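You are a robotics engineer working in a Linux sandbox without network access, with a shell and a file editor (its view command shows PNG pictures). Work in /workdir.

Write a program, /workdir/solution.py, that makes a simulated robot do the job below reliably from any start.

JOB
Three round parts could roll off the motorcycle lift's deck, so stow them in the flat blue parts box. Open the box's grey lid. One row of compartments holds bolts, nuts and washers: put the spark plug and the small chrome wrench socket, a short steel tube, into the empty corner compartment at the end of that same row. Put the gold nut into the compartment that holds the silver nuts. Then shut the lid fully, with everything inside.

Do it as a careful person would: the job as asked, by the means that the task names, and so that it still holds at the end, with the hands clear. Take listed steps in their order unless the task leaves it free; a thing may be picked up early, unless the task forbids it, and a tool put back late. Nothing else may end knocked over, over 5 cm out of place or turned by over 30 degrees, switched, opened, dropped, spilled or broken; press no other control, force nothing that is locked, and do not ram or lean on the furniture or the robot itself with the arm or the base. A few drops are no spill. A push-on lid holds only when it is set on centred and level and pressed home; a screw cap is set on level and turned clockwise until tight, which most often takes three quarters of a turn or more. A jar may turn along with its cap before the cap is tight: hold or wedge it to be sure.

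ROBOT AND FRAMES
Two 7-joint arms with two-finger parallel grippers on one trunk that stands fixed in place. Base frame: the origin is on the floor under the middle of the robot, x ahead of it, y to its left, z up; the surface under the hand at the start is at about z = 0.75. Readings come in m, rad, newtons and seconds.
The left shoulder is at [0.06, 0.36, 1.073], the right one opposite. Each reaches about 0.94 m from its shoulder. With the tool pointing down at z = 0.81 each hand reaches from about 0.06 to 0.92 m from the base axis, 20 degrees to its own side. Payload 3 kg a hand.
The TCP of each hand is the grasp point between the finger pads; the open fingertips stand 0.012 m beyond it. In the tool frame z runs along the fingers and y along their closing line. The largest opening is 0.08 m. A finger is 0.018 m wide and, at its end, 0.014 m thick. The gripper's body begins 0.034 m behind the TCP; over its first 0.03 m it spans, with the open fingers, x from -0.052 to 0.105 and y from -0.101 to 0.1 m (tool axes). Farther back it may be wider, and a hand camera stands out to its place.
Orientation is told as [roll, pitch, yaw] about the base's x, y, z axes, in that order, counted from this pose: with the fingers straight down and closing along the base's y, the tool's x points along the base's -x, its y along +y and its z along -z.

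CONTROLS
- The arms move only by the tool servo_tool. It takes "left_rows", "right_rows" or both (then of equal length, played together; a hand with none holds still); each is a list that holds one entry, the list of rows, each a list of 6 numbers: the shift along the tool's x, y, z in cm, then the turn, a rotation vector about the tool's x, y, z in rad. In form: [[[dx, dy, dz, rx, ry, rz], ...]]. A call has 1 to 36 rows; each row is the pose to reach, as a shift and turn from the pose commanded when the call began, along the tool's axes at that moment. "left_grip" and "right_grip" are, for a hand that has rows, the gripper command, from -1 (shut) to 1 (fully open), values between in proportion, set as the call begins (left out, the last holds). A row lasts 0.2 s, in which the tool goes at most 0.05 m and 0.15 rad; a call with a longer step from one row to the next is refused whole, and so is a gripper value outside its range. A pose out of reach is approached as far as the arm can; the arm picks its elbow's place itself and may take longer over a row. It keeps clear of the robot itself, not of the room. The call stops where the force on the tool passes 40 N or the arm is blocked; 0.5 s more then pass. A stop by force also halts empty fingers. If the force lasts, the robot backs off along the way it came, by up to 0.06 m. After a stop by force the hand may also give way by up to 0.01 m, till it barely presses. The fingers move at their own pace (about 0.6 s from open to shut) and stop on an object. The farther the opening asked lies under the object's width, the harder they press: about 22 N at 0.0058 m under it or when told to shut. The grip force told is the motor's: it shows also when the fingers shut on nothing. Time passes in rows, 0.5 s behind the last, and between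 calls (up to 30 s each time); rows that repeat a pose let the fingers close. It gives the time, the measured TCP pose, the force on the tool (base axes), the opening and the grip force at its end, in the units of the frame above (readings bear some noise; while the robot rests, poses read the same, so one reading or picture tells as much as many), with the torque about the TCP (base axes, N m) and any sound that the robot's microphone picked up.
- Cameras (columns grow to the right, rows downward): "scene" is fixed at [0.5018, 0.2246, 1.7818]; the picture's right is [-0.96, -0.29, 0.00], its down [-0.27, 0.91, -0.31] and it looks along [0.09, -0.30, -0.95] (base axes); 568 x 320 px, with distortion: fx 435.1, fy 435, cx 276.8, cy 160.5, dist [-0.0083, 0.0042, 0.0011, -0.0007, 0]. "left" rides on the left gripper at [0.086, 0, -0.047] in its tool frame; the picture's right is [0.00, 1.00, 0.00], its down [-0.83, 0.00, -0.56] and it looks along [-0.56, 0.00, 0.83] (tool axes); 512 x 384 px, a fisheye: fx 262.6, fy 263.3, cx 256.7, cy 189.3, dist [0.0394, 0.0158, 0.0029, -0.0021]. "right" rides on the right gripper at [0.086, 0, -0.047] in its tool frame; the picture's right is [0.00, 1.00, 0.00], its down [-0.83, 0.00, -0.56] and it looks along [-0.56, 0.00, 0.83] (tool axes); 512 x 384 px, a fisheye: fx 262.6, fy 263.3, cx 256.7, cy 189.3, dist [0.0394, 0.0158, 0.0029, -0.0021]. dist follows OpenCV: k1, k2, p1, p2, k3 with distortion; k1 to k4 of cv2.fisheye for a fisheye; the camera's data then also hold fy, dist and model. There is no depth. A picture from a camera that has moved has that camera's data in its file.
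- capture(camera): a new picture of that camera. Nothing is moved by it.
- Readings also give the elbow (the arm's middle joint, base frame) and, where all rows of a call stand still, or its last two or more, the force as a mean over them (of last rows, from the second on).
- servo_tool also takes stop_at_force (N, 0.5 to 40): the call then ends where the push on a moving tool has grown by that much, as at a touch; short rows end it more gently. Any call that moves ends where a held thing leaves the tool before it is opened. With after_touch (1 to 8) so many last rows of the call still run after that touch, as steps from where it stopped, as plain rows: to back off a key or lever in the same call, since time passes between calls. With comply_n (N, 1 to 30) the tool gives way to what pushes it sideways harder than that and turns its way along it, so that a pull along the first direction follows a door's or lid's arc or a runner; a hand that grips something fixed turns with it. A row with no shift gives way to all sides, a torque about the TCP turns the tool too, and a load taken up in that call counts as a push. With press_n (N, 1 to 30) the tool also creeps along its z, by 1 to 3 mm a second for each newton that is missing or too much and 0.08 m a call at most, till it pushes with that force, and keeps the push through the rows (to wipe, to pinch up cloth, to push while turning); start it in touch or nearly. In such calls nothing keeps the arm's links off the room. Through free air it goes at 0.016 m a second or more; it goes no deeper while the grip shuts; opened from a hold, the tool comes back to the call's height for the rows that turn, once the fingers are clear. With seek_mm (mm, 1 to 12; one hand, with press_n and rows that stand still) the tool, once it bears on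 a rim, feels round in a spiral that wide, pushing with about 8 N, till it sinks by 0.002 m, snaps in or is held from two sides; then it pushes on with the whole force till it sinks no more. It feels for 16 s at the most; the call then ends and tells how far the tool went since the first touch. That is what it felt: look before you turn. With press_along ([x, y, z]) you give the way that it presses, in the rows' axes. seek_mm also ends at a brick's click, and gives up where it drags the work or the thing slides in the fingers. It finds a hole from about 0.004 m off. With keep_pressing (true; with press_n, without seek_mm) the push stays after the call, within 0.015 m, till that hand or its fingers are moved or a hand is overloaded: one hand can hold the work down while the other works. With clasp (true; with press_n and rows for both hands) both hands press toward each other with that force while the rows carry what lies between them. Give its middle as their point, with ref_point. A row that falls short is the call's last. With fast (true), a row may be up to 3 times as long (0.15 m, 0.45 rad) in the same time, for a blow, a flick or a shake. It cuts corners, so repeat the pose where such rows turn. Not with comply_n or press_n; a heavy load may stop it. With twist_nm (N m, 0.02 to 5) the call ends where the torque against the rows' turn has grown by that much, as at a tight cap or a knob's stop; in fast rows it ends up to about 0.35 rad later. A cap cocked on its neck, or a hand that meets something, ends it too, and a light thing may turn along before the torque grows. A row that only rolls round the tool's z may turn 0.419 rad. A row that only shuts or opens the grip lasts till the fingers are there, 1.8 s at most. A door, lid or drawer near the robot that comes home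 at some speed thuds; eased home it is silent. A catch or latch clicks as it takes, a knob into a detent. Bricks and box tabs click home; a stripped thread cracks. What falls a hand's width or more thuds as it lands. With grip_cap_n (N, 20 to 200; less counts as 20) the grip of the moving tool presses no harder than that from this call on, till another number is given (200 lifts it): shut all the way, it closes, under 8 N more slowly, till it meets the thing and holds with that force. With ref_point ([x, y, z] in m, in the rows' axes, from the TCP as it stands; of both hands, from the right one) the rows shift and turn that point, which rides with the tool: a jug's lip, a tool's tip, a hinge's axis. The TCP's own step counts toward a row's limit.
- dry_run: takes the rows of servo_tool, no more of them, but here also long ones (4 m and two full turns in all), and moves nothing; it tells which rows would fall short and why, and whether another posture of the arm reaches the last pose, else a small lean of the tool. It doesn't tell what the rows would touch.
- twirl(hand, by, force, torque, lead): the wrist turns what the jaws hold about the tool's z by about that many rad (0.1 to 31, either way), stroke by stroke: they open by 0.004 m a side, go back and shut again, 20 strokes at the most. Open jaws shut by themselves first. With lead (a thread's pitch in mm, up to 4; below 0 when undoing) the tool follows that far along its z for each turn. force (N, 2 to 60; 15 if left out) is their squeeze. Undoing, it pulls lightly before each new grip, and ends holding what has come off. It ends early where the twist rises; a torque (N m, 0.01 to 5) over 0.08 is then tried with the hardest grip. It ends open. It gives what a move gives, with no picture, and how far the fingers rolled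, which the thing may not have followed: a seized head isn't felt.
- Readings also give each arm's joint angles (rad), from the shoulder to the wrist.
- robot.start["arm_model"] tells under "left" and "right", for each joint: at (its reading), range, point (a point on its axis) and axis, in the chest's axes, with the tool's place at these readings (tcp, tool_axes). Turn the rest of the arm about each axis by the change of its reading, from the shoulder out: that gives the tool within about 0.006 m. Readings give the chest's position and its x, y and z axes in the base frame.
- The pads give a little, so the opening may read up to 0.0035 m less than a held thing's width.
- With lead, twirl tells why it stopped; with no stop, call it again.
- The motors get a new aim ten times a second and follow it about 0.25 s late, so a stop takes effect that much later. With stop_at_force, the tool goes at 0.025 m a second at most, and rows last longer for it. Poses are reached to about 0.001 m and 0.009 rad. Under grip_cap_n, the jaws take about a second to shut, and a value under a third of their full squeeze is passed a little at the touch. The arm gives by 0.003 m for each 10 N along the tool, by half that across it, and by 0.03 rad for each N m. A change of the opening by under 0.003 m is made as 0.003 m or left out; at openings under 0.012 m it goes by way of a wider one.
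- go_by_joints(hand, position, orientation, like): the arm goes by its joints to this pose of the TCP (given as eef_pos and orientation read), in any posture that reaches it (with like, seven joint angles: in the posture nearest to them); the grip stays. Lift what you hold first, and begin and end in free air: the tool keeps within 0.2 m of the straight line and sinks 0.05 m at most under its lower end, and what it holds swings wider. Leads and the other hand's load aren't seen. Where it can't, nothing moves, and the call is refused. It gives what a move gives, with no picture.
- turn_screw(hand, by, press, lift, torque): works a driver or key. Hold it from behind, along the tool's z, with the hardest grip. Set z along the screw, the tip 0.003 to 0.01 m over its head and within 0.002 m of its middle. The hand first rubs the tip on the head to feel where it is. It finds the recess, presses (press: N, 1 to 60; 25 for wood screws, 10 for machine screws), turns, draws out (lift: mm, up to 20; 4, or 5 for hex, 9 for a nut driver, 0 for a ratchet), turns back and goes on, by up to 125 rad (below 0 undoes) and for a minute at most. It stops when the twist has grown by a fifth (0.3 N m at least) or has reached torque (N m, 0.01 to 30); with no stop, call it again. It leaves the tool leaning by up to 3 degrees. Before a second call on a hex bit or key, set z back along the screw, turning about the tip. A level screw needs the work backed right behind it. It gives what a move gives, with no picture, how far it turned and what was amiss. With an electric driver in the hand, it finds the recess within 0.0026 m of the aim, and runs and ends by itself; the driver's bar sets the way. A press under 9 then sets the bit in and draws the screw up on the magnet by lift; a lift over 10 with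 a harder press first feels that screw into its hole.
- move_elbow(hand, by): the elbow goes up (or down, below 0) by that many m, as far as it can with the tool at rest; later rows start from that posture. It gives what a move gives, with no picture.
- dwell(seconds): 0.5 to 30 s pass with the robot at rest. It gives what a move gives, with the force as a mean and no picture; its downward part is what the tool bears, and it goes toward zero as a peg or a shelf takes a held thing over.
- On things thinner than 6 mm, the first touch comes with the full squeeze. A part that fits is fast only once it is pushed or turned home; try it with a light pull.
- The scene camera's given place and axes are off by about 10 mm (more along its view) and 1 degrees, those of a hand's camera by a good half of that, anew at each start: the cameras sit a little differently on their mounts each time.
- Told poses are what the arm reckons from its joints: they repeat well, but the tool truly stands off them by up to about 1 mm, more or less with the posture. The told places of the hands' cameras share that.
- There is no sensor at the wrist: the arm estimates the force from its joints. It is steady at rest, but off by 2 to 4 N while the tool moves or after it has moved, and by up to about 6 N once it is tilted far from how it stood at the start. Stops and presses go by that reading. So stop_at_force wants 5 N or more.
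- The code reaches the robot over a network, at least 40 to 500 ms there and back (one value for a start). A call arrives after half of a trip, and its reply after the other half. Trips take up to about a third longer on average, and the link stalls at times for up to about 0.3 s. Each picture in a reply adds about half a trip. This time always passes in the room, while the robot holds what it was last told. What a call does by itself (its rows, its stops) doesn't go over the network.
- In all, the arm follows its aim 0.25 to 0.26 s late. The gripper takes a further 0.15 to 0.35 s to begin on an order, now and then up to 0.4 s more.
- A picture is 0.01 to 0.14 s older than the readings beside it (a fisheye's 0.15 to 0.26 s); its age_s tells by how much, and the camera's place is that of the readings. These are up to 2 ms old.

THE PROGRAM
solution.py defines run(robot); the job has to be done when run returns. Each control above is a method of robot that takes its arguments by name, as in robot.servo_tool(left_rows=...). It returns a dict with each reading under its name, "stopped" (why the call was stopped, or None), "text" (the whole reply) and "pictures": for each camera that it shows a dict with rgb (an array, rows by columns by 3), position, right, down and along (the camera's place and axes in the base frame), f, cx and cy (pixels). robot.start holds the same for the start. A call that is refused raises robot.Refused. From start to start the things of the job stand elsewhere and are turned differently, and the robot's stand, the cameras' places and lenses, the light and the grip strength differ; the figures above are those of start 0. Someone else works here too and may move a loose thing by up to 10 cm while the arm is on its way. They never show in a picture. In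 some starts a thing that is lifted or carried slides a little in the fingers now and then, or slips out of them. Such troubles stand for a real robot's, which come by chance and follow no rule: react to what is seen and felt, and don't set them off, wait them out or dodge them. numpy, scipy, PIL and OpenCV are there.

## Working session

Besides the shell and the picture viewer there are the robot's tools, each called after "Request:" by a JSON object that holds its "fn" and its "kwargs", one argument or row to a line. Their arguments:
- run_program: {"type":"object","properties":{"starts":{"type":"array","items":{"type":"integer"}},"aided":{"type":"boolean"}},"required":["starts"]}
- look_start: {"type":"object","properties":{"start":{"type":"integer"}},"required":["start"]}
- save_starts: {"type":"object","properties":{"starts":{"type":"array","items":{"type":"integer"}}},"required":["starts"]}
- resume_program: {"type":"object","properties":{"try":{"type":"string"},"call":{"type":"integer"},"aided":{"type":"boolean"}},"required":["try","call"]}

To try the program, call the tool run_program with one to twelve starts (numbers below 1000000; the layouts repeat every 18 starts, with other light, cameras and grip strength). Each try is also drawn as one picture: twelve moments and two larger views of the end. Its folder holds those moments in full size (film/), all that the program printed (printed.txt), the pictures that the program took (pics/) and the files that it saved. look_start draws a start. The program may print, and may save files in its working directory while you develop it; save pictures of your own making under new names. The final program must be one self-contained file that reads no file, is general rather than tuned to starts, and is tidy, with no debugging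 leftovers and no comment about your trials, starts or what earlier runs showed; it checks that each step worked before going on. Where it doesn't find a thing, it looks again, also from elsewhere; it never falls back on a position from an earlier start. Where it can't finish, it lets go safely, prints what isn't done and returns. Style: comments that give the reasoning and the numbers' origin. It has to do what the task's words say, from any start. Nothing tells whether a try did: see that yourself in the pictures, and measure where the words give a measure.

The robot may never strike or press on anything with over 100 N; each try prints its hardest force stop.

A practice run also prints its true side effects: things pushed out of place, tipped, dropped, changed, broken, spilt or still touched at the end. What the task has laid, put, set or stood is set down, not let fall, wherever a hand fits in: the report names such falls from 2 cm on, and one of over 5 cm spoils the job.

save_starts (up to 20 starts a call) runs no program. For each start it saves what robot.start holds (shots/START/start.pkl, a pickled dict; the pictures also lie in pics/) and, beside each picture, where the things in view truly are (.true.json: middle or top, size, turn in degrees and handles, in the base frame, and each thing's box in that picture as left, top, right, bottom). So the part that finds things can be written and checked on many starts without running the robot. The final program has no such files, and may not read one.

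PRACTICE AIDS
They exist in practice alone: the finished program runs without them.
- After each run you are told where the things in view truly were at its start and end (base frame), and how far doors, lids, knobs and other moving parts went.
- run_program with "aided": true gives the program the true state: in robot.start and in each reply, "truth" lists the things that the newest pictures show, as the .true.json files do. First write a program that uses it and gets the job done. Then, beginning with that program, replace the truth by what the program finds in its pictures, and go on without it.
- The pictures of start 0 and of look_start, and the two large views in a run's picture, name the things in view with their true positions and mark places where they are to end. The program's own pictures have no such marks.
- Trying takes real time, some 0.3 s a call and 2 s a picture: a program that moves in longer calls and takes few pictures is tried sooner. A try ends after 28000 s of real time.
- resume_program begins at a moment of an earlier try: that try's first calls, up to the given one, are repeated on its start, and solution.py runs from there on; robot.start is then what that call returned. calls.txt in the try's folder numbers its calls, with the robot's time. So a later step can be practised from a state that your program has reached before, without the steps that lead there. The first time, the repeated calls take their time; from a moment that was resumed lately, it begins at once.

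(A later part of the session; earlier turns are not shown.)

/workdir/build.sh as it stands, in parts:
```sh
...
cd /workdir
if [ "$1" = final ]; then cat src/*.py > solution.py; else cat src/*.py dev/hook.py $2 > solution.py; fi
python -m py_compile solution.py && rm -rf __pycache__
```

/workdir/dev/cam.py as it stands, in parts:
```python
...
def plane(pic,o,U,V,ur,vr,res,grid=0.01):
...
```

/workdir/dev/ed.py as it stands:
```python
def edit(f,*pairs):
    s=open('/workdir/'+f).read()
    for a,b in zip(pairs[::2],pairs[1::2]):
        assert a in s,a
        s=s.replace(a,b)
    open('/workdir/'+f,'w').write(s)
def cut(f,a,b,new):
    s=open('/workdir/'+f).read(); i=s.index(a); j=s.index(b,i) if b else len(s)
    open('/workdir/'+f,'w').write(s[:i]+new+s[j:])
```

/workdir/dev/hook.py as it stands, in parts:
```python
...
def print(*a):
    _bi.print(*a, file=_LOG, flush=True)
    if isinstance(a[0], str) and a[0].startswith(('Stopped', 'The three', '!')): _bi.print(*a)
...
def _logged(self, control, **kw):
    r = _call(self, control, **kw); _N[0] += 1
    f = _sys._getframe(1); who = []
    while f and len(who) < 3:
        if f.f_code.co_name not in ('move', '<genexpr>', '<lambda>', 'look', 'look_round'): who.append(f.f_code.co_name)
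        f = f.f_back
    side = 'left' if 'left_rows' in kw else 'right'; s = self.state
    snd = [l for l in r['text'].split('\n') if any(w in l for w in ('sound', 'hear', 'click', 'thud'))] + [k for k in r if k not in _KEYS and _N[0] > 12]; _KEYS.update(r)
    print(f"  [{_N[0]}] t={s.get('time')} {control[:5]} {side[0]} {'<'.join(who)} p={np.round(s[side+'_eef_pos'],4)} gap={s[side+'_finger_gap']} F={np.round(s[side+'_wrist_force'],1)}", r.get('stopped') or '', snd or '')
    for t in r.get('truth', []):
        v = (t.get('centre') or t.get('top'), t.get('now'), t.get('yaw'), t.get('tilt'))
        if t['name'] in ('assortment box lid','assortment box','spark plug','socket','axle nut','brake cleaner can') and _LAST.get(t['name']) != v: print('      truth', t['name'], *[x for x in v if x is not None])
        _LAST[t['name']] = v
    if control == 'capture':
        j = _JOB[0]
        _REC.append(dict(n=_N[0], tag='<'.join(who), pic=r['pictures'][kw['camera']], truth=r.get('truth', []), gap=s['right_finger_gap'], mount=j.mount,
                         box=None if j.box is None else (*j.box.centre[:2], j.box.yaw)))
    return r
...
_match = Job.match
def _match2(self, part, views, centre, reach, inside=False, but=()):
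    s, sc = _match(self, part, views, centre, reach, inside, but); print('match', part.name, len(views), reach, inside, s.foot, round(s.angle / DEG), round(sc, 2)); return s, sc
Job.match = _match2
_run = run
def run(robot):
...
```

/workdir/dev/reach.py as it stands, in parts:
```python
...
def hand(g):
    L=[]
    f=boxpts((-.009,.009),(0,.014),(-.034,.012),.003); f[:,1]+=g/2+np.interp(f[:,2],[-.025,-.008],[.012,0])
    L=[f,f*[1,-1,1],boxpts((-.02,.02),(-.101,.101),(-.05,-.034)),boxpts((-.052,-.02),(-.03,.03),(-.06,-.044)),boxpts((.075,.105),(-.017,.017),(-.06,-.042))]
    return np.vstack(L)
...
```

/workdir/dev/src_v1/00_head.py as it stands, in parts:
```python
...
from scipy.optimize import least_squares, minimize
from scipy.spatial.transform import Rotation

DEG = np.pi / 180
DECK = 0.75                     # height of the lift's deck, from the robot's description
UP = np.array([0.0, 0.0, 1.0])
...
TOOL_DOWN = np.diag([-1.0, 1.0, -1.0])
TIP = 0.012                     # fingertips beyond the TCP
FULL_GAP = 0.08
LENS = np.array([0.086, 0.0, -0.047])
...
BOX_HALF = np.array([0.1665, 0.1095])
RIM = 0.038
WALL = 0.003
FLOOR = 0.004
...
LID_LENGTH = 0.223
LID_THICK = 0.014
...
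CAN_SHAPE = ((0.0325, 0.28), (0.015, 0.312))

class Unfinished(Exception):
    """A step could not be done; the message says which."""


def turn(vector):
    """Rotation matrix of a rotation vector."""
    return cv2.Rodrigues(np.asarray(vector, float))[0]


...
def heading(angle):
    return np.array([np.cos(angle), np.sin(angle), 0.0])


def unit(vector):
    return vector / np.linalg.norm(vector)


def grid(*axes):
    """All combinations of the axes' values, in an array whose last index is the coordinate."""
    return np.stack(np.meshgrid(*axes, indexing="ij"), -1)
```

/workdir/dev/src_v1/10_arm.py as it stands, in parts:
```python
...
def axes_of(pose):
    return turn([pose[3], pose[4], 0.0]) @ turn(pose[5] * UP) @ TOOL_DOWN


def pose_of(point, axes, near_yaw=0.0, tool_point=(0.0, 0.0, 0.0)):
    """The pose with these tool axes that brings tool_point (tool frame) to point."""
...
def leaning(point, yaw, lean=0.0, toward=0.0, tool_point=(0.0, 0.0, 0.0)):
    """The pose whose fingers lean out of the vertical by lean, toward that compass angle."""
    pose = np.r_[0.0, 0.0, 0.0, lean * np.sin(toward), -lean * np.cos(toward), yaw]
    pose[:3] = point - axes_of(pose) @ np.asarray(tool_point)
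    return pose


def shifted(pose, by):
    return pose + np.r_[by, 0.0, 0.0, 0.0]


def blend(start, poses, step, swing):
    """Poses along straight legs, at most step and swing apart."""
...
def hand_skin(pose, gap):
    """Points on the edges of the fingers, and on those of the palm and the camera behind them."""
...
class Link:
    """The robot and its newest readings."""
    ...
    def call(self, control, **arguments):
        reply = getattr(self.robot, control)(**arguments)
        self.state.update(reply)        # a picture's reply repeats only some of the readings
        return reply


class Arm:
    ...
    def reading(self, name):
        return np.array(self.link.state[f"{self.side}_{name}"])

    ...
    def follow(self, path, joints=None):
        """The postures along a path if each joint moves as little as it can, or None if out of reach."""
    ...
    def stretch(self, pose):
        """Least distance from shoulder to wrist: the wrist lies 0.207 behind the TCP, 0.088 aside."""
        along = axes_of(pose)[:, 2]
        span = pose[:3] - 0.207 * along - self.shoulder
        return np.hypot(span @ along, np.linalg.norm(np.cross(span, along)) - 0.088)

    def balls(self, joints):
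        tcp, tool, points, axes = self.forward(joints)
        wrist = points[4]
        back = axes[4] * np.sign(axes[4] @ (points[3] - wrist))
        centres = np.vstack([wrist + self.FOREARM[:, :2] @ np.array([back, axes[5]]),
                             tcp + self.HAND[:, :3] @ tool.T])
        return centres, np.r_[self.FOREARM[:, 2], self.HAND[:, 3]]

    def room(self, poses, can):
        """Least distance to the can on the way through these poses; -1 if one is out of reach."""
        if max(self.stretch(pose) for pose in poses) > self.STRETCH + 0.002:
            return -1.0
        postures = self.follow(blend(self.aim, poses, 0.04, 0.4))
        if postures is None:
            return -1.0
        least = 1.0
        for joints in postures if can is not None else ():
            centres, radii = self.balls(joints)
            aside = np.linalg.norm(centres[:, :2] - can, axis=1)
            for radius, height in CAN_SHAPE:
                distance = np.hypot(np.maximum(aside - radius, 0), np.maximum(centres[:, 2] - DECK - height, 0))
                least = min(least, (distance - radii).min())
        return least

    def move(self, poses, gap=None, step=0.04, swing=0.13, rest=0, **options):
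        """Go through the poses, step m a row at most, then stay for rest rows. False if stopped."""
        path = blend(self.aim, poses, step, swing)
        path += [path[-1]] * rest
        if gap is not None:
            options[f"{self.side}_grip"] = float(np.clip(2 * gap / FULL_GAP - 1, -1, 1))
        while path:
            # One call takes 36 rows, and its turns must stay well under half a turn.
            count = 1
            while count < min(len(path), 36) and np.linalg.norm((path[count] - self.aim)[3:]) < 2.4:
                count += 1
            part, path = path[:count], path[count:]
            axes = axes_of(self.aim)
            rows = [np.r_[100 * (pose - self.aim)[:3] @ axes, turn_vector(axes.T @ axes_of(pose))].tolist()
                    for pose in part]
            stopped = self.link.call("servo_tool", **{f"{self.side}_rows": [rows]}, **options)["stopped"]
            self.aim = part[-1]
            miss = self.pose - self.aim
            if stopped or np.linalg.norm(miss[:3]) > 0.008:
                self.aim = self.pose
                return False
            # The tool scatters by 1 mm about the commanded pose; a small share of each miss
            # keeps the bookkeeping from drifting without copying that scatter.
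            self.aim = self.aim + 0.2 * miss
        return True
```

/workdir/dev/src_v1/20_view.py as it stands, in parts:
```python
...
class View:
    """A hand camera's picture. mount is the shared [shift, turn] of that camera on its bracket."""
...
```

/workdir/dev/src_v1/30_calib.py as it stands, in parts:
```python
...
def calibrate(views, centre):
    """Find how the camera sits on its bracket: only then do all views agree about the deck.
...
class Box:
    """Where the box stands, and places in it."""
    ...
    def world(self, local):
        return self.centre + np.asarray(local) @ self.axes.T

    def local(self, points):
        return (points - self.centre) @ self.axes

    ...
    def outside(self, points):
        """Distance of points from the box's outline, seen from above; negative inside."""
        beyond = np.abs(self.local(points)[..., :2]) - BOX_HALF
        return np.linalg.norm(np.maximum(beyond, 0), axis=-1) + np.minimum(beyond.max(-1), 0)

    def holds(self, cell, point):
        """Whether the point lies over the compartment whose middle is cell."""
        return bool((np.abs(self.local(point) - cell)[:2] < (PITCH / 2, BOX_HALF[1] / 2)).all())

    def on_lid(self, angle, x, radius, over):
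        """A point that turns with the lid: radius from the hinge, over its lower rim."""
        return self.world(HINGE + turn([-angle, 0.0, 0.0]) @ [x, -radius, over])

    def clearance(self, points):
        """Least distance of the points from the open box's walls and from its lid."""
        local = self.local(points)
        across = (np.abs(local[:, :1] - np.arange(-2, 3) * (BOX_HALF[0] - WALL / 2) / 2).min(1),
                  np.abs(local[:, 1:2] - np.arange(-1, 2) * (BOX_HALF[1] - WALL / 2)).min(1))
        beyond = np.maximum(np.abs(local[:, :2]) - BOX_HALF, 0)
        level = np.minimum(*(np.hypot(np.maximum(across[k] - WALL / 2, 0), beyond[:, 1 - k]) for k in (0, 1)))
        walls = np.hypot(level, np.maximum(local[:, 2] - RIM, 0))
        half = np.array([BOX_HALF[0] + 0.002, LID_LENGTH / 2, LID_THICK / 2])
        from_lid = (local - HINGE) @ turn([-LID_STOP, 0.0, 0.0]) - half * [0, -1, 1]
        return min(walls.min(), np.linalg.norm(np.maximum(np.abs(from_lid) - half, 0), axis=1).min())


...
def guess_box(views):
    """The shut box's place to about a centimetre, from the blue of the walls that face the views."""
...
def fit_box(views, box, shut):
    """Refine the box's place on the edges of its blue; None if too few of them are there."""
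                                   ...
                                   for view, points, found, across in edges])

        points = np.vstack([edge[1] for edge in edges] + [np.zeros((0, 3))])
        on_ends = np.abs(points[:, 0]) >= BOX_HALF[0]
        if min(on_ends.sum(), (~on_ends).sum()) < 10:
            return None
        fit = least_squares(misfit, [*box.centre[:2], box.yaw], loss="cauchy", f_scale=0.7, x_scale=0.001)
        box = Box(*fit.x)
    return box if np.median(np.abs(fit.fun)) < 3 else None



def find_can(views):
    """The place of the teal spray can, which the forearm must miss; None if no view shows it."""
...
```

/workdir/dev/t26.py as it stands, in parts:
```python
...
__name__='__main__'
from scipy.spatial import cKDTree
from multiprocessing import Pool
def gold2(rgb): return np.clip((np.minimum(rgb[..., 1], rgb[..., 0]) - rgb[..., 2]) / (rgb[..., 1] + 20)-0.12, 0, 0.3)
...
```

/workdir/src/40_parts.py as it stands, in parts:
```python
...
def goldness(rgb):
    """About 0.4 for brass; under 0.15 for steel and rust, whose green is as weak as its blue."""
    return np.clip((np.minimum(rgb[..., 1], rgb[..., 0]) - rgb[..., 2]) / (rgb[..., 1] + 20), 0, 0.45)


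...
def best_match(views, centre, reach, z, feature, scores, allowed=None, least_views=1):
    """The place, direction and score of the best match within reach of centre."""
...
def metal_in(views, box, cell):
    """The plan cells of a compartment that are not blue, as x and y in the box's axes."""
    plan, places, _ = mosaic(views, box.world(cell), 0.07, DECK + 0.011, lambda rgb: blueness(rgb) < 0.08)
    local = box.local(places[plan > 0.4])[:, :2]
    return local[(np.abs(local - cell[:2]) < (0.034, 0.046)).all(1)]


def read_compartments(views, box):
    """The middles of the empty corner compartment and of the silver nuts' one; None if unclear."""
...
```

```bash
cd /workdir && python - <<'E'
exec(open('/workdir/dev/ed.py').read())
edit('src/00_head.py',
'''from scipy.spatial.transform''','''from scipy.spatial import cKDTree
from scipy.spatial.transform''',
'''

class Unfinished''','''
# The motorcycle's frame stands on the lift opposite the box's tab and leans over the work. One
# half of its front, in the box's axes (triangulated with the hand camera): the down tube with
# its engine plate, up to the headstock, which lies in the frame's middle plane.
FRAME_LINE = ((-0.149, -0.75, 0.03), (-0.149, -0.53, 0.05), (-0.144, -0.51, 0.175), (-0.113, -0.45, 0.187),
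              (-0.136, -0.497, 0.27), (-0.1, -0.485, 0.435), (-0.063, -0.428, 0.608), (-0.028, -0.345, 0.575),
              (-0.028, -0.5, 0.77))
FRAME_RADIUS = 0.024

PLUG, SOCKET, NUT = PARTS = "spark plug", "socket", "gold nut"


class Unfinished''')
cut('src/10_arm.py','    def room(self','    def move(self','''    def room(self, poses, can, frame):
        """Distance to the can and the frame now and at worst on the way; -1 if a pose is out of reach."""
        postures = None
        if max(self.stretch(pose) for pose in poses) < self.STRETCH + 0.002:
            postures = self.follow(blend(self.aim, poses, 0.04, 0.4))
        if postures is None:
            return 1.0, -1.0
        rooms = []
        for joints in [self.reading("joint angles"), *postures]:
            centres, radii = self.balls(joints)
            distance = np.linalg.norm(centres[:, None] - frame, axis=2).min(1, initial=1.0) - FRAME_RADIUS
            for radius, height in CAN_SHAPE if can is not None else ():
                aside = np.maximum(np.linalg.norm(centres[:, :2] - can, axis=1) - radius, 0)
                distance = np.minimum(distance, np.hypot(aside, np.maximum(centres[:, 2] - DECK - height, 0)))
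            rooms.append((distance - radii).min())
        return rooms[0], min(rooms[1:])

''')
edit('src/30_calib.py','''    def clearance(self''','''    def frame(self):
        """Points along the motorcycle's front tubes."""
        half = np.vstack([np.linspace(a, b, 9) for a, b in zip(FRAME_LINE, FRAME_LINE[1:])])
        return self.world(np.vstack([half, half * [-1, 1, 1] + [2 * FRAME_LINE[-1][0], 0, 0]]))

    def clearance(self''','''return box if np.median(np.abs(fit.fun)) < 3 else None


''','''return box if np.median(np.abs(fit.fun)) < 3 else None

''')
edit('src/40_parts.py','''    """About 0.4 for brass; under 0.15 for steel and rust, whose green is as weak as its blue."""
    return np.clip((np.minimum(rgb[..., 1], rgb[..., 0]) - rgb[..., 2]) / (rgb[..., 1] + 20), 0, 0.45)''',
'''    """About 0.3 for brass; near 0 for steel and for rust, whose green is as weak as its blue."""
    return np.clip((rgb[..., :2].min(-1) - rgb[..., 2]) / (rgb[..., 1] + 20) - 0.09, 0, 0.35)''')
E
cat > src/50_plan.py <<'E'


# ----------------------------------------------------------------------- grips and set-downs

class Form:
    """A part in one way of lying: how it looks and where it is held. Heights count from its support."""

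    def __init__(self, name, feature, scores, seen_at, sure, balls, hold, depth, sides):
        self.name = name
        self.feature, self.scores = feature, scores
        self.seen_at, self.sure = seen_at, sure     # height of the pattern; score that nothing else reaches
        self.shape = np.array(balls)                # along its direction, height, radius
        self.hold, self.depth = hold, depth         # along and height of the held point; its tool z
        self.sides = sides                          # the hand's yaw in degrees from its direction; width there
        self.length = np.ptp(self.shape[:, 0]) + 2 * self.shape[0, 2]


# The plug is held by its steel shell, the standing socket by its upper half, so that the fingers
# stay over the plug, and the nut with the very tips, which must reach into a narrow compartment.
# After a slip the socket mostly lies on its side, and the nut may stand on one of its flats.
FORMS = (
    Form(PLUG, lightness, plug_scores, 0.0105, 0.62,
         [(s, 0.009, 0.0105 if -0.025 < s < -0.005 else 0.007) for s in np.linspace(-0.034, 0.034, 11)],
         (-0.014, 0.010), 0.005, {0: 0.02}),
    Form(SOCKET, lightness, socket_scores, 0.028, 0.24, [(0, z, 0.0095) for z in (0.005, 0.014, 0.023)],
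         (0.0, 0.021), 0.005, dict.fromkeys(range(0, 180, 30), 0.0175)),
    Form(SOCKET, lightness, lying_socket_scores, 0.011, 0.7, [(s, 0.009, 0.009) for s in (-0.006, 0.0, 0.006)],
         (0.0, 0.009), 0.005, {0: 0.0175, 90: 0.027}),
    Form(NUT, goldness, nut_scores, 0.010, 0.42, [(0, 0.005, 0.011)],
         (0.0, 0.005), 0.008, dict.fromkeys((30, 90, 150), 0.0185)),
    Form(NUT, goldness, upright_nut_scores, 0.013, 0.5, [(0, 0.0095, 0.011)],
         (0.0, 0.0095), 0.006, {0: 0.0095}),
)


class Sighting:
    """A part's form, the point of its support under its middle, and its direction."""

    def __init__(self, form, foot, angle):
        self.form, self.foot, self.angle = form, foot, angle
        self.centres, self.radii = self.point(*form.shape[:, :2].T), form.shape[:, 2]

    def point(self, along, height):
        return self.foot + np.multiply.outer(along, heading(self.angle)) + np.multiply.outer(height, UP)

    def distance(self, points):
        return (np.linalg.norm(points[..., None, :] - self.centres, axis=-1) - self.radii).min(-1)


class Grip:
    """A way to take a sighted part: the fingers lean about their closing line only."""

    def __init__(self, seen, yaw, lean, width, gap, aside=0.0):
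        self.seen, self.lean, self.width, self.gap = seen, lean, width, gap
        # The fingertips' lowest corner stays 1.5 mm over the support.
        height = seen.form.hold[1] - 0.0015 - 0.009 * abs(np.sin(lean)) - aside * np.sin(lean)
        depth = max(seen.form.depth, TIP - height / np.cos(lean))
        self.pose = leaning(seen.point(*seen.form.hold), yaw, lean, yaw, (aside, 0, depth))
        self.in_hand = (seen.centres - self.pose[:3]) @ axes_of(self.pose)

    def centres(self, pose):
        return pose[:3] + self.in_hand @ axes_of(pose).T

    def at(self, foot, yaw, lean):
        """The hand's pose that holds the part over foot, as low as if it rested there."""
        pose = leaning(np.zeros(3), yaw, lean, yaw)
        centres = self.centres(pose)
        lowest = centres[:, 2].min() - self.seen.form.shape[:, 1].min()
        return shifted(pose, foot - np.r_[centres[:, :2].mean(0), lowest])


def apart(points, others):
    """Each point's distance from the nearest of these sighted parts."""
    return np.min([np.ones(points.shape[:-1]), *(other.distance(points) for other in others)], 0)


def hand_room(pose, gap, box, others=()):
    """How far the hand stays from the box and from other parts; the palm also from the deck."""
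    fingers, palm = hand_skin(pose, gap)
    skin = np.vstack([fingers, palm])
    return min(box.clearance(skin), palm[:, 2].min() - DECK - 0.01, apart(skin, others).min())


def grips(seen, box, others):
    """Ways to take the part without touching anything else, the most forgiving first, with costs."""
    ways = []
    for side, width in seen.form.sides.items():
        lowest = (seen.angle + (side + 60) * DEG) % np.pi - 60 * DEG
        for yaw in np.arange(lowest, 200 * DEG, np.pi):         # the wrist's range
            # Against a wall the part may have to sit off the middle of the pads.
            for lean, play, aside in grid(np.arange(-36, 37, 12) * DEG, [0.026, 0.01], [0, -0.005, 0.005]).reshape(-1, 3):
                grip = Grip(seen, yaw, lean, width, width + play, aside)
                room = hand_room(grip.pose, grip.gap, box, others)
                if room > 0.001:
                    ways.append((abs(lean) + 0.1 * abs(yaw - 45 * DEG) + 150 * max(0.008 - room, 0)
                                 + 10 * (0.026 - play) + 100 * abs(aside), grip))
    return sorted(ways, key=lambda way: way[0])


def best_set_down(grip, box, cell, others, hardware, reachable):
    """Where to let go in the compartment: cost, the hand's pose, and the part's fall from there; or None."""
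    name, radii = grip.seen.form.name, grip.seen.radii
    # Rows of: place from the compartment's middle, fall, the hand's yaw and lean.
    if name == PLUG:
        # It fits only lengthwise, and the fingers beside it only in the middle.
        ways = grid([0.0], [0.0], [0.0005], [90 * DEG], [grip.lean, grip.lean / 2, 0.0])
    elif name == SOCKET:
        ways = grid([-0.024, -0.021, 0.0, 0.021, 0.024], [-0.018, -0.009, 0.0, 0.009, 0.018], [0.0005, 0.01, 0.018, 0.03],
                    [0.0, 180 * DEG], [grip.lean, 0.0])
    else:
        # This far out the hand must lean forward, and only turned about does its camera then
        # clear the walls. The fingertips stay over the 9 mm of the silver nuts.
        ways = grid(np.arange(-0.026, -0.007, 0.003), [-0.018, -0.015, 0.015], [0.011, 0.014, 0.017, 0.025, 0.038],
                    [180 * DEG], np.arange(-45, -9, 5) * DEG)
    x, y, fall, yaw, lean = ways.reshape(-1, 5).T
    # A part should come to lie beside what is there already, and keep its attitude if it is long.
    crowding = np.maximum(0.012 - hardware.query(cell[:2] + np.c_[x, y])[0], 0)
    costs = 60 * (fall + crowding) + 0.1 * yaw + 0.2 * np.abs(lean) + 2 * (name != NUT) * np.abs(lean - grip.lean) - x
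    best = None
    for k in np.argsort(costs):
        if best is not None and costs[k] >= best[0]:
            break
        pose = grip.at(box.world(cell + [x[k], y[k], fall[k]]), box.yaw + yaw[k], lean[k])
        if reachable(pose):
            centres = grip.centres(pose)
            room = min(hand_room(pose, grip.width + 0.007, box, others), box.clearance(centres) - radii.max(),
                       (apart(centres, others) - radii).min())
            cost = costs[k] + 60 * max(0.005 - room, 0)
            if room > 0.002 and (best is None or cost < best[0]):
                best = cost, pose, fall[k]
    return best
E
cat > src/60_job.py <<'E'


# ----------------------------------------------------------------------------------- the job

class Job:
    PARK = leaning([0.45, 0.5, 1.25], 0.0)      # the left hand, out of the right one's way and view
    ARM_ROOM = 0.012                            # the arm keeps this far from the can and the frame
    CARRY = RIM + 0.011                         # just over the walls, so that a part that slips falls little
    OPEN_DECK = (-0.2, -0.2, 0.0)               # middle of the free deck, in the box's axes

    def __init__(self, robot):
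        self.link = Link(robot)
        self.right, self.left = Arm(self.link, "right"), Arm(self.link, "left")
        self.mount = np.zeros(6)
        self.box = self.can = self.grip = None
        self.frame = np.zeros((0, 3))
        self.hardware = None    # points of what the box held to begin with, in its axes
        self.cells = {}         # part's name: middle of its compartment
        self.seen = {}          # part's name: its newest sighting

    # ---- getting about and looking

    def clear(self, poses):
        """Whether the right arm reaches these poses and stays off the can and the frame, or draws away."""
        now, least = self.right.room(poses, self.can, self.frame)
        return least > min(self.ARM_ROOM, now - 0.002)

    def free(self, poses, gap):
        """Whether, besides, the hand stays off the box."""
        if self.box is not None:
            margin = min(0.001, hand_room(self.right.aim, gap, self.box) - 0.0005)
            if any(hand_room(pose, gap, self.box) < margin for pose in blend(self.right.aim, poses, 0.02, 0.2)):
                return False
        return self.clear(poses)

    def route(self, goal, gap=FULL_GAP, then=()):
        """A free way to goal and on: straight, or higher up, or round by the open deck."""
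        start = self.right.aim
        ways = [[goal]] if min(start[2], goal[2]) > DECK + 0.075 else []
        up, over = (shifted(pose, max(DECK + 0.1 - pose[2], 0) * UP) for pose in (start, goal))
        ways.append([up, over, goal])
        if self.box is not None:
            middle = leaning(self.box.world(self.OPEN_DECK) + 0.15 * UP, (start[5] + goal[5]) / 2)
            ways.append([up, middle, over, goal])
        return next((way for way in ways if self.free([*way, *then], gap)), None)

    def go(self, way, gap=FULL_GAP):
        """Follow a route. False if there is none, or if the arm is stopped and has gone back."""
        for k, pose in enumerate(way or ()):
            start, last = self.right.aim, k == len(way) - 1
            if (last or np.abs(pose - start).max() > 0.002) and not self.right.move([pose], gap, rest=2 * last):
                self.right.move([start], step=0.02)
                return False
        return way is not None

    def look(self):
        picture = self.link.call("capture", camera="right")["pictures"]["right"]
        return View(picture, self.mount, self.right.gap)

    def route_to_look(self, eye, yaw, lean):
        """A route that brings the lens to eye; the hand leans outward as far as reach and room demand."""
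        outward = np.arctan2(*(eye - self.right.shoulder)[1::-1]) + 25 * DEG
        for more in np.arange(0, 31, 10) * DEG:
            axes = axes_of(leaning(eye, 0.0, more, outward)) @ TOOL_DOWN @ axes_of(leaning(eye, yaw, lean, yaw))
            way = self.route(pose_of(eye, axes, yaw, LENS))
            if way is not None:
                return way
        return None

    def look_from(self, eyes):
        """Views from rows of the lens's place, yaw and lean, as far as they can be reached."""
        return [self.look() for eye in eyes if self.go(self.route_to_look(*eye))]

    def look_round(self, rows, shift=(0.0, 0.0, 0.0)):
        """Views from rows of the lens's place in the box's axes, then yaw and lean in degrees."""
        return self.look_from([(self.box.world(np.add(row[:3], shift)), self.box.yaw + row[3] * DEG, row[4] * DEG)
                               for row in rows])

    def look_at_deck(self, attempt=0):
        # Some views are turned against each other and some only shifted: it takes both to tell
        # the camera's shift on its bracket from its turn. Each new attempt sees other glints.
        return self.look_round([(-0.28, -0.13, 0.25, -40, -10), (-0.3, -0.1, 0.31, 0, -15),
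                                (-0.28, -0.32, 0.27, 0, -10), (-0.33, -0.3, 0.25, 80, -5),
                                (-0.1, -0.29, 0.24, 90, 0)], attempt * np.array([0.03, 0.025, -0.02]))

    def look_into_box(self):
        """Views of the open box, whose place is fitted anew; none if they do not show it."""
        for _ in range(2):
            views = self.look_round([(-0.125, -0.17, 0.22, 60, -5), (-0.18, -0.07, 0.2, 0, 0),
                                     (-0.07, -0.03, 0.24, -50, -5)])
            before = self.box
            if self.refit_box(views, shut=False) and np.linalg.norm(self.box.centre - before.centre) < 0.03:
                return views
        return []

    def look_closely(self, place):
        """Two views from near by, apart enough to tell a standing tube from a flat washer."""
        def eye(yaw, height, back):
            return np.r_[place[:2], DECK + height] - back * heading(yaw), yaw, 0.0

        for yaw in (np.clip(self.right.aim[5], 0, 90 * DEG), 0.0, -35 * DEG, 70 * DEG, 130 * DEG):
            eyes = eye(yaw + 20 * DEG, 0.17, 0.035), eye(yaw - 20 * DEG, 0.135, 0.06)
            if all(self.route_to_look(*each) is not None for each in eyes):
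                return self.look_from(eyes)
        return self.look_from([eye(yaw * DEG, 0.2, 0.11) for yaw in (-50, -10, 30, 70)])

    def refit_box(self, views, shut):
        """Fit the box where it stood, or else wherever these views show it."""
        box = fit_box(views, self.box, shut)
        guess = guess_box(views) if box is None and views else None
        if guess is not None:
            box = fit_box(views, guess, shut)
        self.box = box or self.box
        return box is not None

    def survey(self):
        """Find the can and the box, set the camera right, and note where the parts seem to be."""
        self.left.move([self.PARK])
        views = []
        for eye in ([0.46, -0.13, 1.2], [0.38, 0.0, 1.25], [0.5, -0.22, 1.25]):     # all well over the can
            views += self.look_from([(np.array(eye), 0.0, -12 * DEG)])
            self.can, self.box = find_can(views), guess_box(views)
            if self.can is not None and self.box is not None:
                break
        if self.box is None:
            raise Unfinished("the box is not to be seen")
        self.frame = self.box.frame()
        for attempt in range(3):
            views += self.look_at_deck(attempt)
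            if calibrate(views, self.box.world(self.OPEN_DECK)[:2]) < 0.001 and self.refit_box(views, shut=True):
                break
        else:
            raise Unfinished("the views do not agree about the box")
        self.frame, self.can = self.box.frame(), find_can(views)
        for name in PARTS:
            self.seen[name] = self.match(name, views, self.box.world(self.OPEN_DECK), 0.3)[0]

    # ---- the lid

    def under_lid(self, angle, x, radius, over, roll, depth=TIP):
        """The right hand with a point of its lower, open finger's pad at this point of the lid's arc.

        Rolled toward the hinge, the finger is a ramp under the lid's rim and the palm stays clear.
        Angles are in degrees here. The hand is also pitched forward a little, for reach.
        """
        axes = self.box.axes @ turn([roll * DEG, 0, 0]) @ turn([0, -np.interp(angle, [23, 30], [12, 15]) * DEG, 0])
        return pose_of(self.box.on_lid(angle * DEG, x, radius, over), axes @ TOOL_DOWN, 0.0, (0, -FULL_GAP / 2, depth))

    def behind_lid(self, angle):
        """The left hand's shut fingertips against the lid's outside, well along from the right hand."""
        point = self.box.on_lid(angle * DEG, 0.04, 0.2, LID_THICK + 0.009)
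        return leaning(point, self.box.yaw, 65 * DEG, self.box.yaw - 75 * DEG, (0, 0, TIP))

    def left_arc(self, start, end):
        return [self.behind_lid(angle) for angle in np.linspace(start, end, 7)]

    def lift_lid(self):
        """Raise the lid by its tab, push it past upright, and let the left hand ease it to its stop."""
        tab = [self.under_lid(angle, -0.012, 0.224, -0.013, 45) for angle in (0, 5, 10, 15, 20)]
        front = shifted(tab[0], self.box.axes @ [0, -0.025, 0])
        # The tab stands out only 8 mm, so once there is a gap the finger goes in under the lid,
        # which rides some 3 degrees lower than its tip. It then works toward the near corner,
        # to stay within the arm's reach.
        rim = [self.under_lid(angle, *(np.interp(angle, [25, 70], span) for span in
                                       ((-0.012, -0.12), (0.205, 0.2), (-0.013, -0.005))), 50)
               for angle in np.linspace(23, 98, 12)]
        if not (self.go(self.route(shifted(front, 0.06 * UP))) and self.clear([front, *tab, *rim])):
            raise Unfinished("the lid's tab is out of reach")
        # Past 93 degrees the lid would fall open; the left fingertips wait there to take it.
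        self.left.move([self.behind_lid(135), self.behind_lid(98)], gap=0.0)
        if (self.right.move([front], step=0.02) and self.right.move(tab[:1], step=0.01, stop_at_force=8)
                and self.right.move(tab[1:2], step=0.002) and self.right.move([*tab[2:], rim[0]], step=0.008)
                and self.right.move(rim[1:-1], step=0.015)):
            self.right.move(rim[-1:], step=0.005)
        self.left.move(self.left_arc(98, 120), step=0.006)
        self.left.move([self.behind_lid(135), self.PARK])
        self.right.move([shifted(self.right.aim, self.box.axes @ [0, -0.12, 0.01])])

    def open_lid(self):
        """Open the box and see which compartment is which."""
        for attempt in range(3):
            self.lift_lid()
            views = self.look_into_box()
            cells = read_compartments(views, self.box) if views else None
            if cells is not None:
                self.cells = {PLUG: cells[0], SOCKET: cells[0], NUT: cells[1]}
                self.hardware = cKDTree(np.vstack([metal_in(views, self.box, self.box.cell(*cell))
                                                   for cell in np.ndindex(4, 2)]))
                return
            self.refit_box(self.look_at_deck(attempt), shut=True)
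        raise Unfinished("the lid did not open, or the compartments cannot be told apart")

    def lower_lid(self):
        """The left hand tips the lid over onto the right one's finger, which eases it down.

        The pad grips the lid better than the box grips the deck, so nothing may slide: the rim
        stays on the middle of a steep pad, and runs off it only in the last degrees.
        """
        arc = [self.under_lid(angle, -0.12, LID_LENGTH, 0.0, 38, 0.002) for angle in np.linspace(68, 3.5, 14)]
        if not (self.go(self.route(shifted(arc[0], self.box.axes @ [0, -0.06, 0])))
                and self.clear(arc) and self.right.move(arc[:1])):
            raise Unfinished("the lid is out of reach")
        tipped = (self.left.move([self.behind_lid(135), self.behind_lid(120)], gap=0.0)
                  and self.left.move(self.left_arc(120, 73), step=0.006))
        self.left.move([self.behind_lid(100)] * tipped + [self.behind_lid(135), self.PARK])
        self.right.move(arc[1:-1], step=0.012)
        self.right.move([arc[-1], shifted(arc[-1], self.box.axes @ [0, -0.014, 0])], step=0.002)
        self.right.move([shifted(arc[-1], self.box.axes @ by) for by in ([0, -0.04, 0], [0, -0.04, 0.08])], step=0.02)

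    def press_lid(self):
        """Press the lid home at its tab. Returns how far it then stands proud; None if it is not there."""
        yaw = self.box.yaw + 15 * DEG
        # Leant for reach, the shut fingers touch with one edge of their tips.
        home = leaning(self.box.on_lid(0, -0.01, 0.2, LID_THICK), yaw, 25 * DEG, yaw, (0.009, 0, TIP))
        self.right.move([shifted(home, 0.06 * UP)], gap=0.0)
        self.right.move([shifted(home, 0.015 * UP)], step=0.01, stop_at_force=8)
        for force in (14, 28):
            touched = not self.right.move([shifted(home, -0.014 * UP)], step=0.002, stop_at_force=force)
            # After a stop the hand gives way till it barely presses, so it reads the lid's rest.
            proud = self.right.pose[2] - home[2] if touched else None
            self.right.move([shifted(self.right.aim, 0.012 * UP)], step=0.01)
            if proud is None or proud < 0.002:
                break
        self.right.move([shifted(home, 0.15 * UP)])
        return proud

    def shut_lid(self):
        views = self.look_into_box()
        for name in PARTS:
            seen, sureness = self.match(name, views, self.seen[name].foot, 0.05, inside=True)
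            if sureness < 0.8 or not self.box.holds(self.cells[name], seen.foot):
                self.stow(name)
        for _ in range(2):
            self.lower_lid()
            proud = self.press_lid()
            if proud is not None and proud > 0.002:
                raise Unfinished(f"the lid stands {1000 * proud:.0f} mm proud")
            if proud is not None:
                return
            self.look_into_box()
        raise Unfinished("the lid did not come down")

    # ---- the parts

    def others(self, name):
        return [seen for other, seen in self.seen.items() if other != name]

    def match(self, name, views, centre, reach, inside=False, but=(), forms=FORMS):
        """The best sighting of a part on the deck or inside the box; over 1, its sureness is beyond doubt."""
        def allowed(places):
            valid = self.box.outside(places) < -0.005 if inside else self.box.outside(places) > 0.005
            if self.can is not None:
                valid &= np.linalg.norm(places[..., :2] - self.can, axis=-1) > 0.05     # its foot is gold
            for place in but:
                valid &= np.linalg.norm(places[..., :2] - place[:2], axis=-1) > 0.02
            if name == SOCKET:      # a piece of the plug, a washer or a bolt could pass for it
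                valid &= apart(np.dstack([places[..., :2], 0 * valid + DECK + 0.011]), [self.seen[PLUG]]) > 0.005
            if inside and name != NUT:
                valid &= self.hardware.query(self.box.local(places)[..., :2])[0] > 0.008
            return valid

        support = DECK + FLOOR * inside
        best = self.seen.get(name), -np.inf
        for form in (form for form in forms if form.name == name and views):
            place, angle, score = best_match(views, centre, reach, support + form.seen_at, form.feature,
                                             form.scores, allowed, min(len(views), 2))
            if score / form.sure > best[1]:
                best = Sighting(form, np.r_[place[:2], support], angle), score / form.sure
        return best

    def places_to_look(self, name):
        """Where a part should be; then, twice over, wherever the deck shows its like, and in the box."""
        yield self.seen[name].foot
        for attempt in range(2):
            views, tried = self.look_at_deck(attempt), []
            for _ in range(2):
                seen, sureness = self.match(name, views, self.box.world(self.OPEN_DECK), 0.33, but=tried)
                tried.append(seen.foot)
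                if sureness > 0.7:
                    yield seen.foot
            yield self.box.centre

    def locate(self, name):
        """A fresh sighting that is beyond doubt."""
        for place in self.places_to_look(name):
            if self.box.outside(place) < 0:
                seen, sureness = self.match(name, self.look_into_box(), place, 0.2, inside=True)
            else:
                seen, sureness = self.match(name, self.look_closely(place), place, 0.12)
            if sureness > 1:
                self.seen[name] = seen
                return seen
        raise Unfinished(f"the {name} is not to be found")

    def set_down(self, grip, box):
        name = grip.seen.form.name
        return best_set_down(grip, box, self.cells[name], self.others(name), self.hardware,
                             lambda pose: self.right.stretch(pose) < Arm.STRETCH)

    @staticmethod
    def hover(grip):
        return np.r_[grip.pose[:2], DECK + RIM + 0.025, grip.pose[3:]]

    def choose_grip(self, seen):
        """The grip that is free and cheapest, counting the set-down that it allows, and the route to it."""
        best, ends, limit = (np.inf, None, None), {}, np.inf
        for cost, grip in grips(seen, self.box, self.others(seen.form.name)):
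            if cost > min(best[0], limit):
                break
            key = np.round(np.r_[grip.in_hand.ravel(), grip.width] / 0.002).astype(int).tobytes()
            if key not in ends:
                ends[key] = self.set_down(grip, self.box)
            if ends[key] is not None and cost + ends[key][0] < best[0]:
                way = self.route(self.hover(grip), grip.gap, then=[grip.pose])
                if way is not None:
                    best, limit = (cost + ends[key][0], grip, way), min(limit, cost + 0.8)
        return best[1:]

    def holding(self):
        return self.grip is not None and self.right.gap > self.grip.width / 2

    def take(self, seen):
        """Grip the part. False if it is no longer there or the fingers find something else."""
        grip, way = self.choose_grip(seen)
        if grip is None:
            raise Unfinished(f"there is no safe way to take the {seen.form.name}")
        if not self.go(way, grip.gap):
            return False
        # Things get moved about here, so the last look comes right before the fingers go down.
        # A single slanting view places a long part less well than a short one.
        again, sureness = self.match(seen.form.name, [self.look()], seen.foot, 0.015, seen.foot[2] > DECK, forms=[seen.form])
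        if sureness < 0.7 or np.linalg.norm(again.foot - seen.foot) > 0.004 + 0.08 * seen.form.length:
            return False
        self.right.move([grip.pose], step=0.005, stop_at_force=6)
        if self.right.aim[2] - grip.pose[2] < 0.004:
            self.right.move([self.right.aim], gap=0.0, rest=3)
            if abs(self.right.gap - grip.width) < 0.0045:
                self.grip = grip
                return True
            self.right.move([self.right.aim], gap=grip.gap, rest=2)
        self.right.move([self.hover(grip)], step=0.02)
        return False

    def way_round(self, up, before, over):
        """A free way that keeps off the box till its front wall, so that a slip spares the other hardware."""
        ways = [[before]] + [[np.r_[self.box.world(via)[:2], (up + before)[2:] / 2], before]
                             for via in ((-0.2, -0.16, 0.0), (-0.25, -0.25, 0.0))]
        ways.sort(key=lambda way: self.box.outside(np.array(blend(up, way, 0.01, 1.0))[:, :3]).min() < 0.005)
        return next((way for way in ways if self.free([up, *way, over], self.right.gap)), None)

    def carry(self):
        """Bring the held part to its compartment and set it down there, unless it is lost on the way."""
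        grip, name = self.grip, self.grip.seen.form.name
        _, end, fall = self.set_down(grip, self.box)
        up = shifted(self.right.aim, (DECK + self.CARRY - grip.seen.foot[2]) * UP)
        over = shifted(end, (self.CARRY - FLOOR - fall) * UP)
        before = shifted(over, self.box.axes @ [0, -0.1, 0])
        way = self.way_round(up, before, over)
        if way is None:
            raise Unfinished(f"there is no safe way to carry the {name}")
        arrived = (self.right.move([up], step=0.012, rest=1) and self.holding()
                   and self.right.move(way, step=0.02, rest=1) and self.holding()
                   and self.right.move([over], step=0.005, stop_at_force=10) and self.holding())
        if arrived:
            self.right.move([end], step=0.005, stop_at_force=6)
        # Held up well above the floor, the part has slid in the fingers and met a wall.
        if self.holding() and not (arrived and self.right.aim[2] - end[2] < 0.02):
            self.right.move([np.r_[self.right.aim[:2], over[2] + 0.01, self.right.aim[3:]],
                             shifted(before, 0.01 * UP), *way[-2::-1], up], step=0.015)
        self.let_go()

    def let_go(self):
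        """Set down whatever is still held, note where it should now be, and lift the hand clear."""
        if self.grip is not None:
            seen, middle = self.grip.seen, self.grip.centres(self.right.aim).mean(0)
            self.seen[seen.form.name] = Sighting(seen.form, np.r_[middle[:2], DECK], seen.angle)
            if self.holding():
                if self.box.outside(middle) > 0 or self.grip.centres(self.right.aim)[:, 2].min() > DECK + self.CARRY:
                    down = np.r_[self.right.aim[:2], self.grip.pose[2] - 0.002, self.right.aim[3:]]
                    self.right.move([down], step=0.005, stop_at_force=6)
                self.right.move([self.right.aim], gap=self.right.gap + 0.008, rest=3)
            self.grip = None
        if self.right.aim[2] < DECK + 0.1:
            self.right.move([np.r_[self.right.aim[:2], DECK + 0.1, self.right.aim[3:]]], step=0.015)

    def stow(self, name):
        """Take the part to its compartment till it is seen to lie there."""
        for attempt in range(10):
            seen = self.locate(name)
            if self.box.holds(self.cells[name], seen.foot):
                return
            if attempt < 9 and self.take(seen):
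                self.carry()
        raise Unfinished(f"the {name} did not get into its compartment")

    def draw_box_near(self):
        """Slide the box toward the shoulder if the nut could otherwise only be dropped in from high up."""
        toward = unit((self.right.shoulder - self.box.centre) * [1, 1, 0])
        grip = Grip(self.seen[NUT], 0.0, 24 * DEG, 0.019, FULL_GAP)
        for length in np.arange(0, 0.041, 0.01):        # it must end under 5 cm from where it stood
            end = self.set_down(grip, Box(*(self.box.centre + (length - 0.003) * toward)[:2], self.box.yaw))
            if end is not None and end[2] < 0.015:
                break
        if length == 0:
            return
        # Pinched in line with its middle, the box follows without turning.
        for y, lean in grid([-0.055, -0.03, -0.08], [0, 12 * DEG, 24 * DEG]).reshape(-1, 2):
            wall = self.box.world([WALL / 2 - BOX_HALF[0], y, RIM - 0.006])
            pinch = leaning(wall, self.box.yaw + 90 * DEG, lean, self.box.yaw + 90 * DEG, (0, 0, 0.006))
            end, above = shifted(pinch, length * toward), shifted(pinch, 0.04 * UP)
            if (apart(hand_skin(pinch, 0.02)[0], self.seen.values()).min() > 0.002
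                    and self.clear([above, pinch, end]) and self.go(self.route(above, 0.02), 0.02)):
                if self.right.move([pinch], step=0.005, stop_at_force=6):
                    self.right.move([pinch], gap=0.0, rest=3)
                    self.right.move([end], step=0.004, stop_at_force=15)
                    moved = (self.right.aim - pinch)[:3] * [1, 1, 0]
                    self.box = Box(*(self.box.centre + moved)[:2], self.box.yaw)
                    for name in (PLUG, SOCKET):
                        seen = self.seen[name]
                        self.seen[name] = Sighting(seen.form, seen.foot + moved, seen.angle)
                    self.right.move([self.right.aim], gap=0.016, rest=3)
                self.right.move([shifted(self.right.aim, 0.05 * UP)], step=0.02)
                self.look_into_box()
                return


def run(robot):
    job = Job(robot)
    steps = [("find the box", job.survey),
             ("open the lid", job.open_lid),
             ("stow the spark plug", lambda: job.stow(PLUG)),
             ("stow the socket", lambda: job.stow(SOCKET)),
             ("bring the nuts' compartment within reach", job.draw_box_near),
             ("stow the gold nut", lambda: job.stow(NUT)),
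             ("shut the lid", job.shut_lid)]
    for done, (_, step) in enumerate(steps):
        try:
            step()
        except (Unfinished, robot.Refused) as trouble:
            job.let_go()
            print(f"Stopped: {trouble}. Not done: {', '.join(name for name, _ in steps[done:])}.")
            return
    print("The three parts are in their compartments and the lid is shut.")
E
python - <<'E'
exec(open('/workdir/dev/ed.py').read())
cut('dev/hook.py','def _match2','_run = run','''def _match2(self, name, views, centre, reach, inside=False, but=(), forms=FORMS):
    s, sc = _match(self, name, views, centre, reach, inside, but, forms); print('match', name, 'form', FORMS.index(s.form), len(views), reach, inside, s.foot, round(s.angle / DEG), 'sureness', round(sc, 2)); return s, sc
Job.match = _match2
_choose = Job.choose_grip
def _choose2(self, seen):
    t = _tm.process_time(); g, way = _choose(self, seen)
    if g is not None:
        e = self.set_down(g, self.box)
        print('grip yaw', round(g.pose[5] / DEG), 'lean', round(g.lean / DEG), 'w', g.width, 'gap', round(g.gap, 3), 'inhand', g.in_hand.mean(0).round(3), 'end', (self.box.local(g.centres(e[1]).mean(0)) - self.cells[seen.form.name]).round(3), round(e[1][5] / DEG), 'fall', e[2], 'cpu', round(_tm.process_time() - t, 1))
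    return g, way
Job.choose_grip = _choose2
_press = Job.press_lid
def _press2(self):
    p = _press(self); print('proud', p); return p
Job.press_lid = _press2
''')
edit('dev/hook.py',"'look', 'look_round')","'look', 'look_round', '<listcomp>')")
E
./build.sh dev; cat dev/t5.py | head -40
```

```text
exec(open('ld.py').read())
class Sim:
    """kinematic stand-in to test planning"""
for n,c in LAY.items():
    j=Job(Fake(n)); j.box=Box(*c,0); j.can=np.array(c)+[-.4,.03]; b=j.box
    j.cells={PLUG.name:b.cell(0,0),SOCKET.name:b.cell(0,0),NUT.name:b.cell(2,0)}
    j.seen={PLUG.name:Sighting(PLUG,b.world([-.273,-.204,0]),90*DEG),SOCKET.name:Sighting(SOCKET,b.world([-.214,-.2,0]),0),NUT.name:Sighting(NUT,b.world([-.253,-.076,0]),30*DEG)}
    o=[]
    for p in (PLUG,SOCKET,NUT):
        t=time.time()
        try:
            g=j.choose_grip(j.seen[p.name]); w=j.best_set_down(g,b)
            foot=w[1][:3]+axes_of(w[1])[:,2]*g.depth
            o.append(f"{p.name[:4]} yaw{g.yaw/DEG:.0f} lean{g.lean/DEG:.0f} gap{g.gap} -> {(b.local(foot)-j.cells[p.name]).round(3)} fall{w[2]} {time.time()-t:.1f}s")
        except Unfinished as e: o.append(str(e)); continue
        if p is PLUG: j.seen[p.name]=Sighting(p,b.world(b.cell(0,0)+[-.002,0,0]),90*DEG)
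        if p is SOCKET: j.seen[p.name]=Sighting(p,b.world(b.cell(0,0)+[.021,0,0]),90*DEG)
    print(n,*o,sep='\n   ')
```

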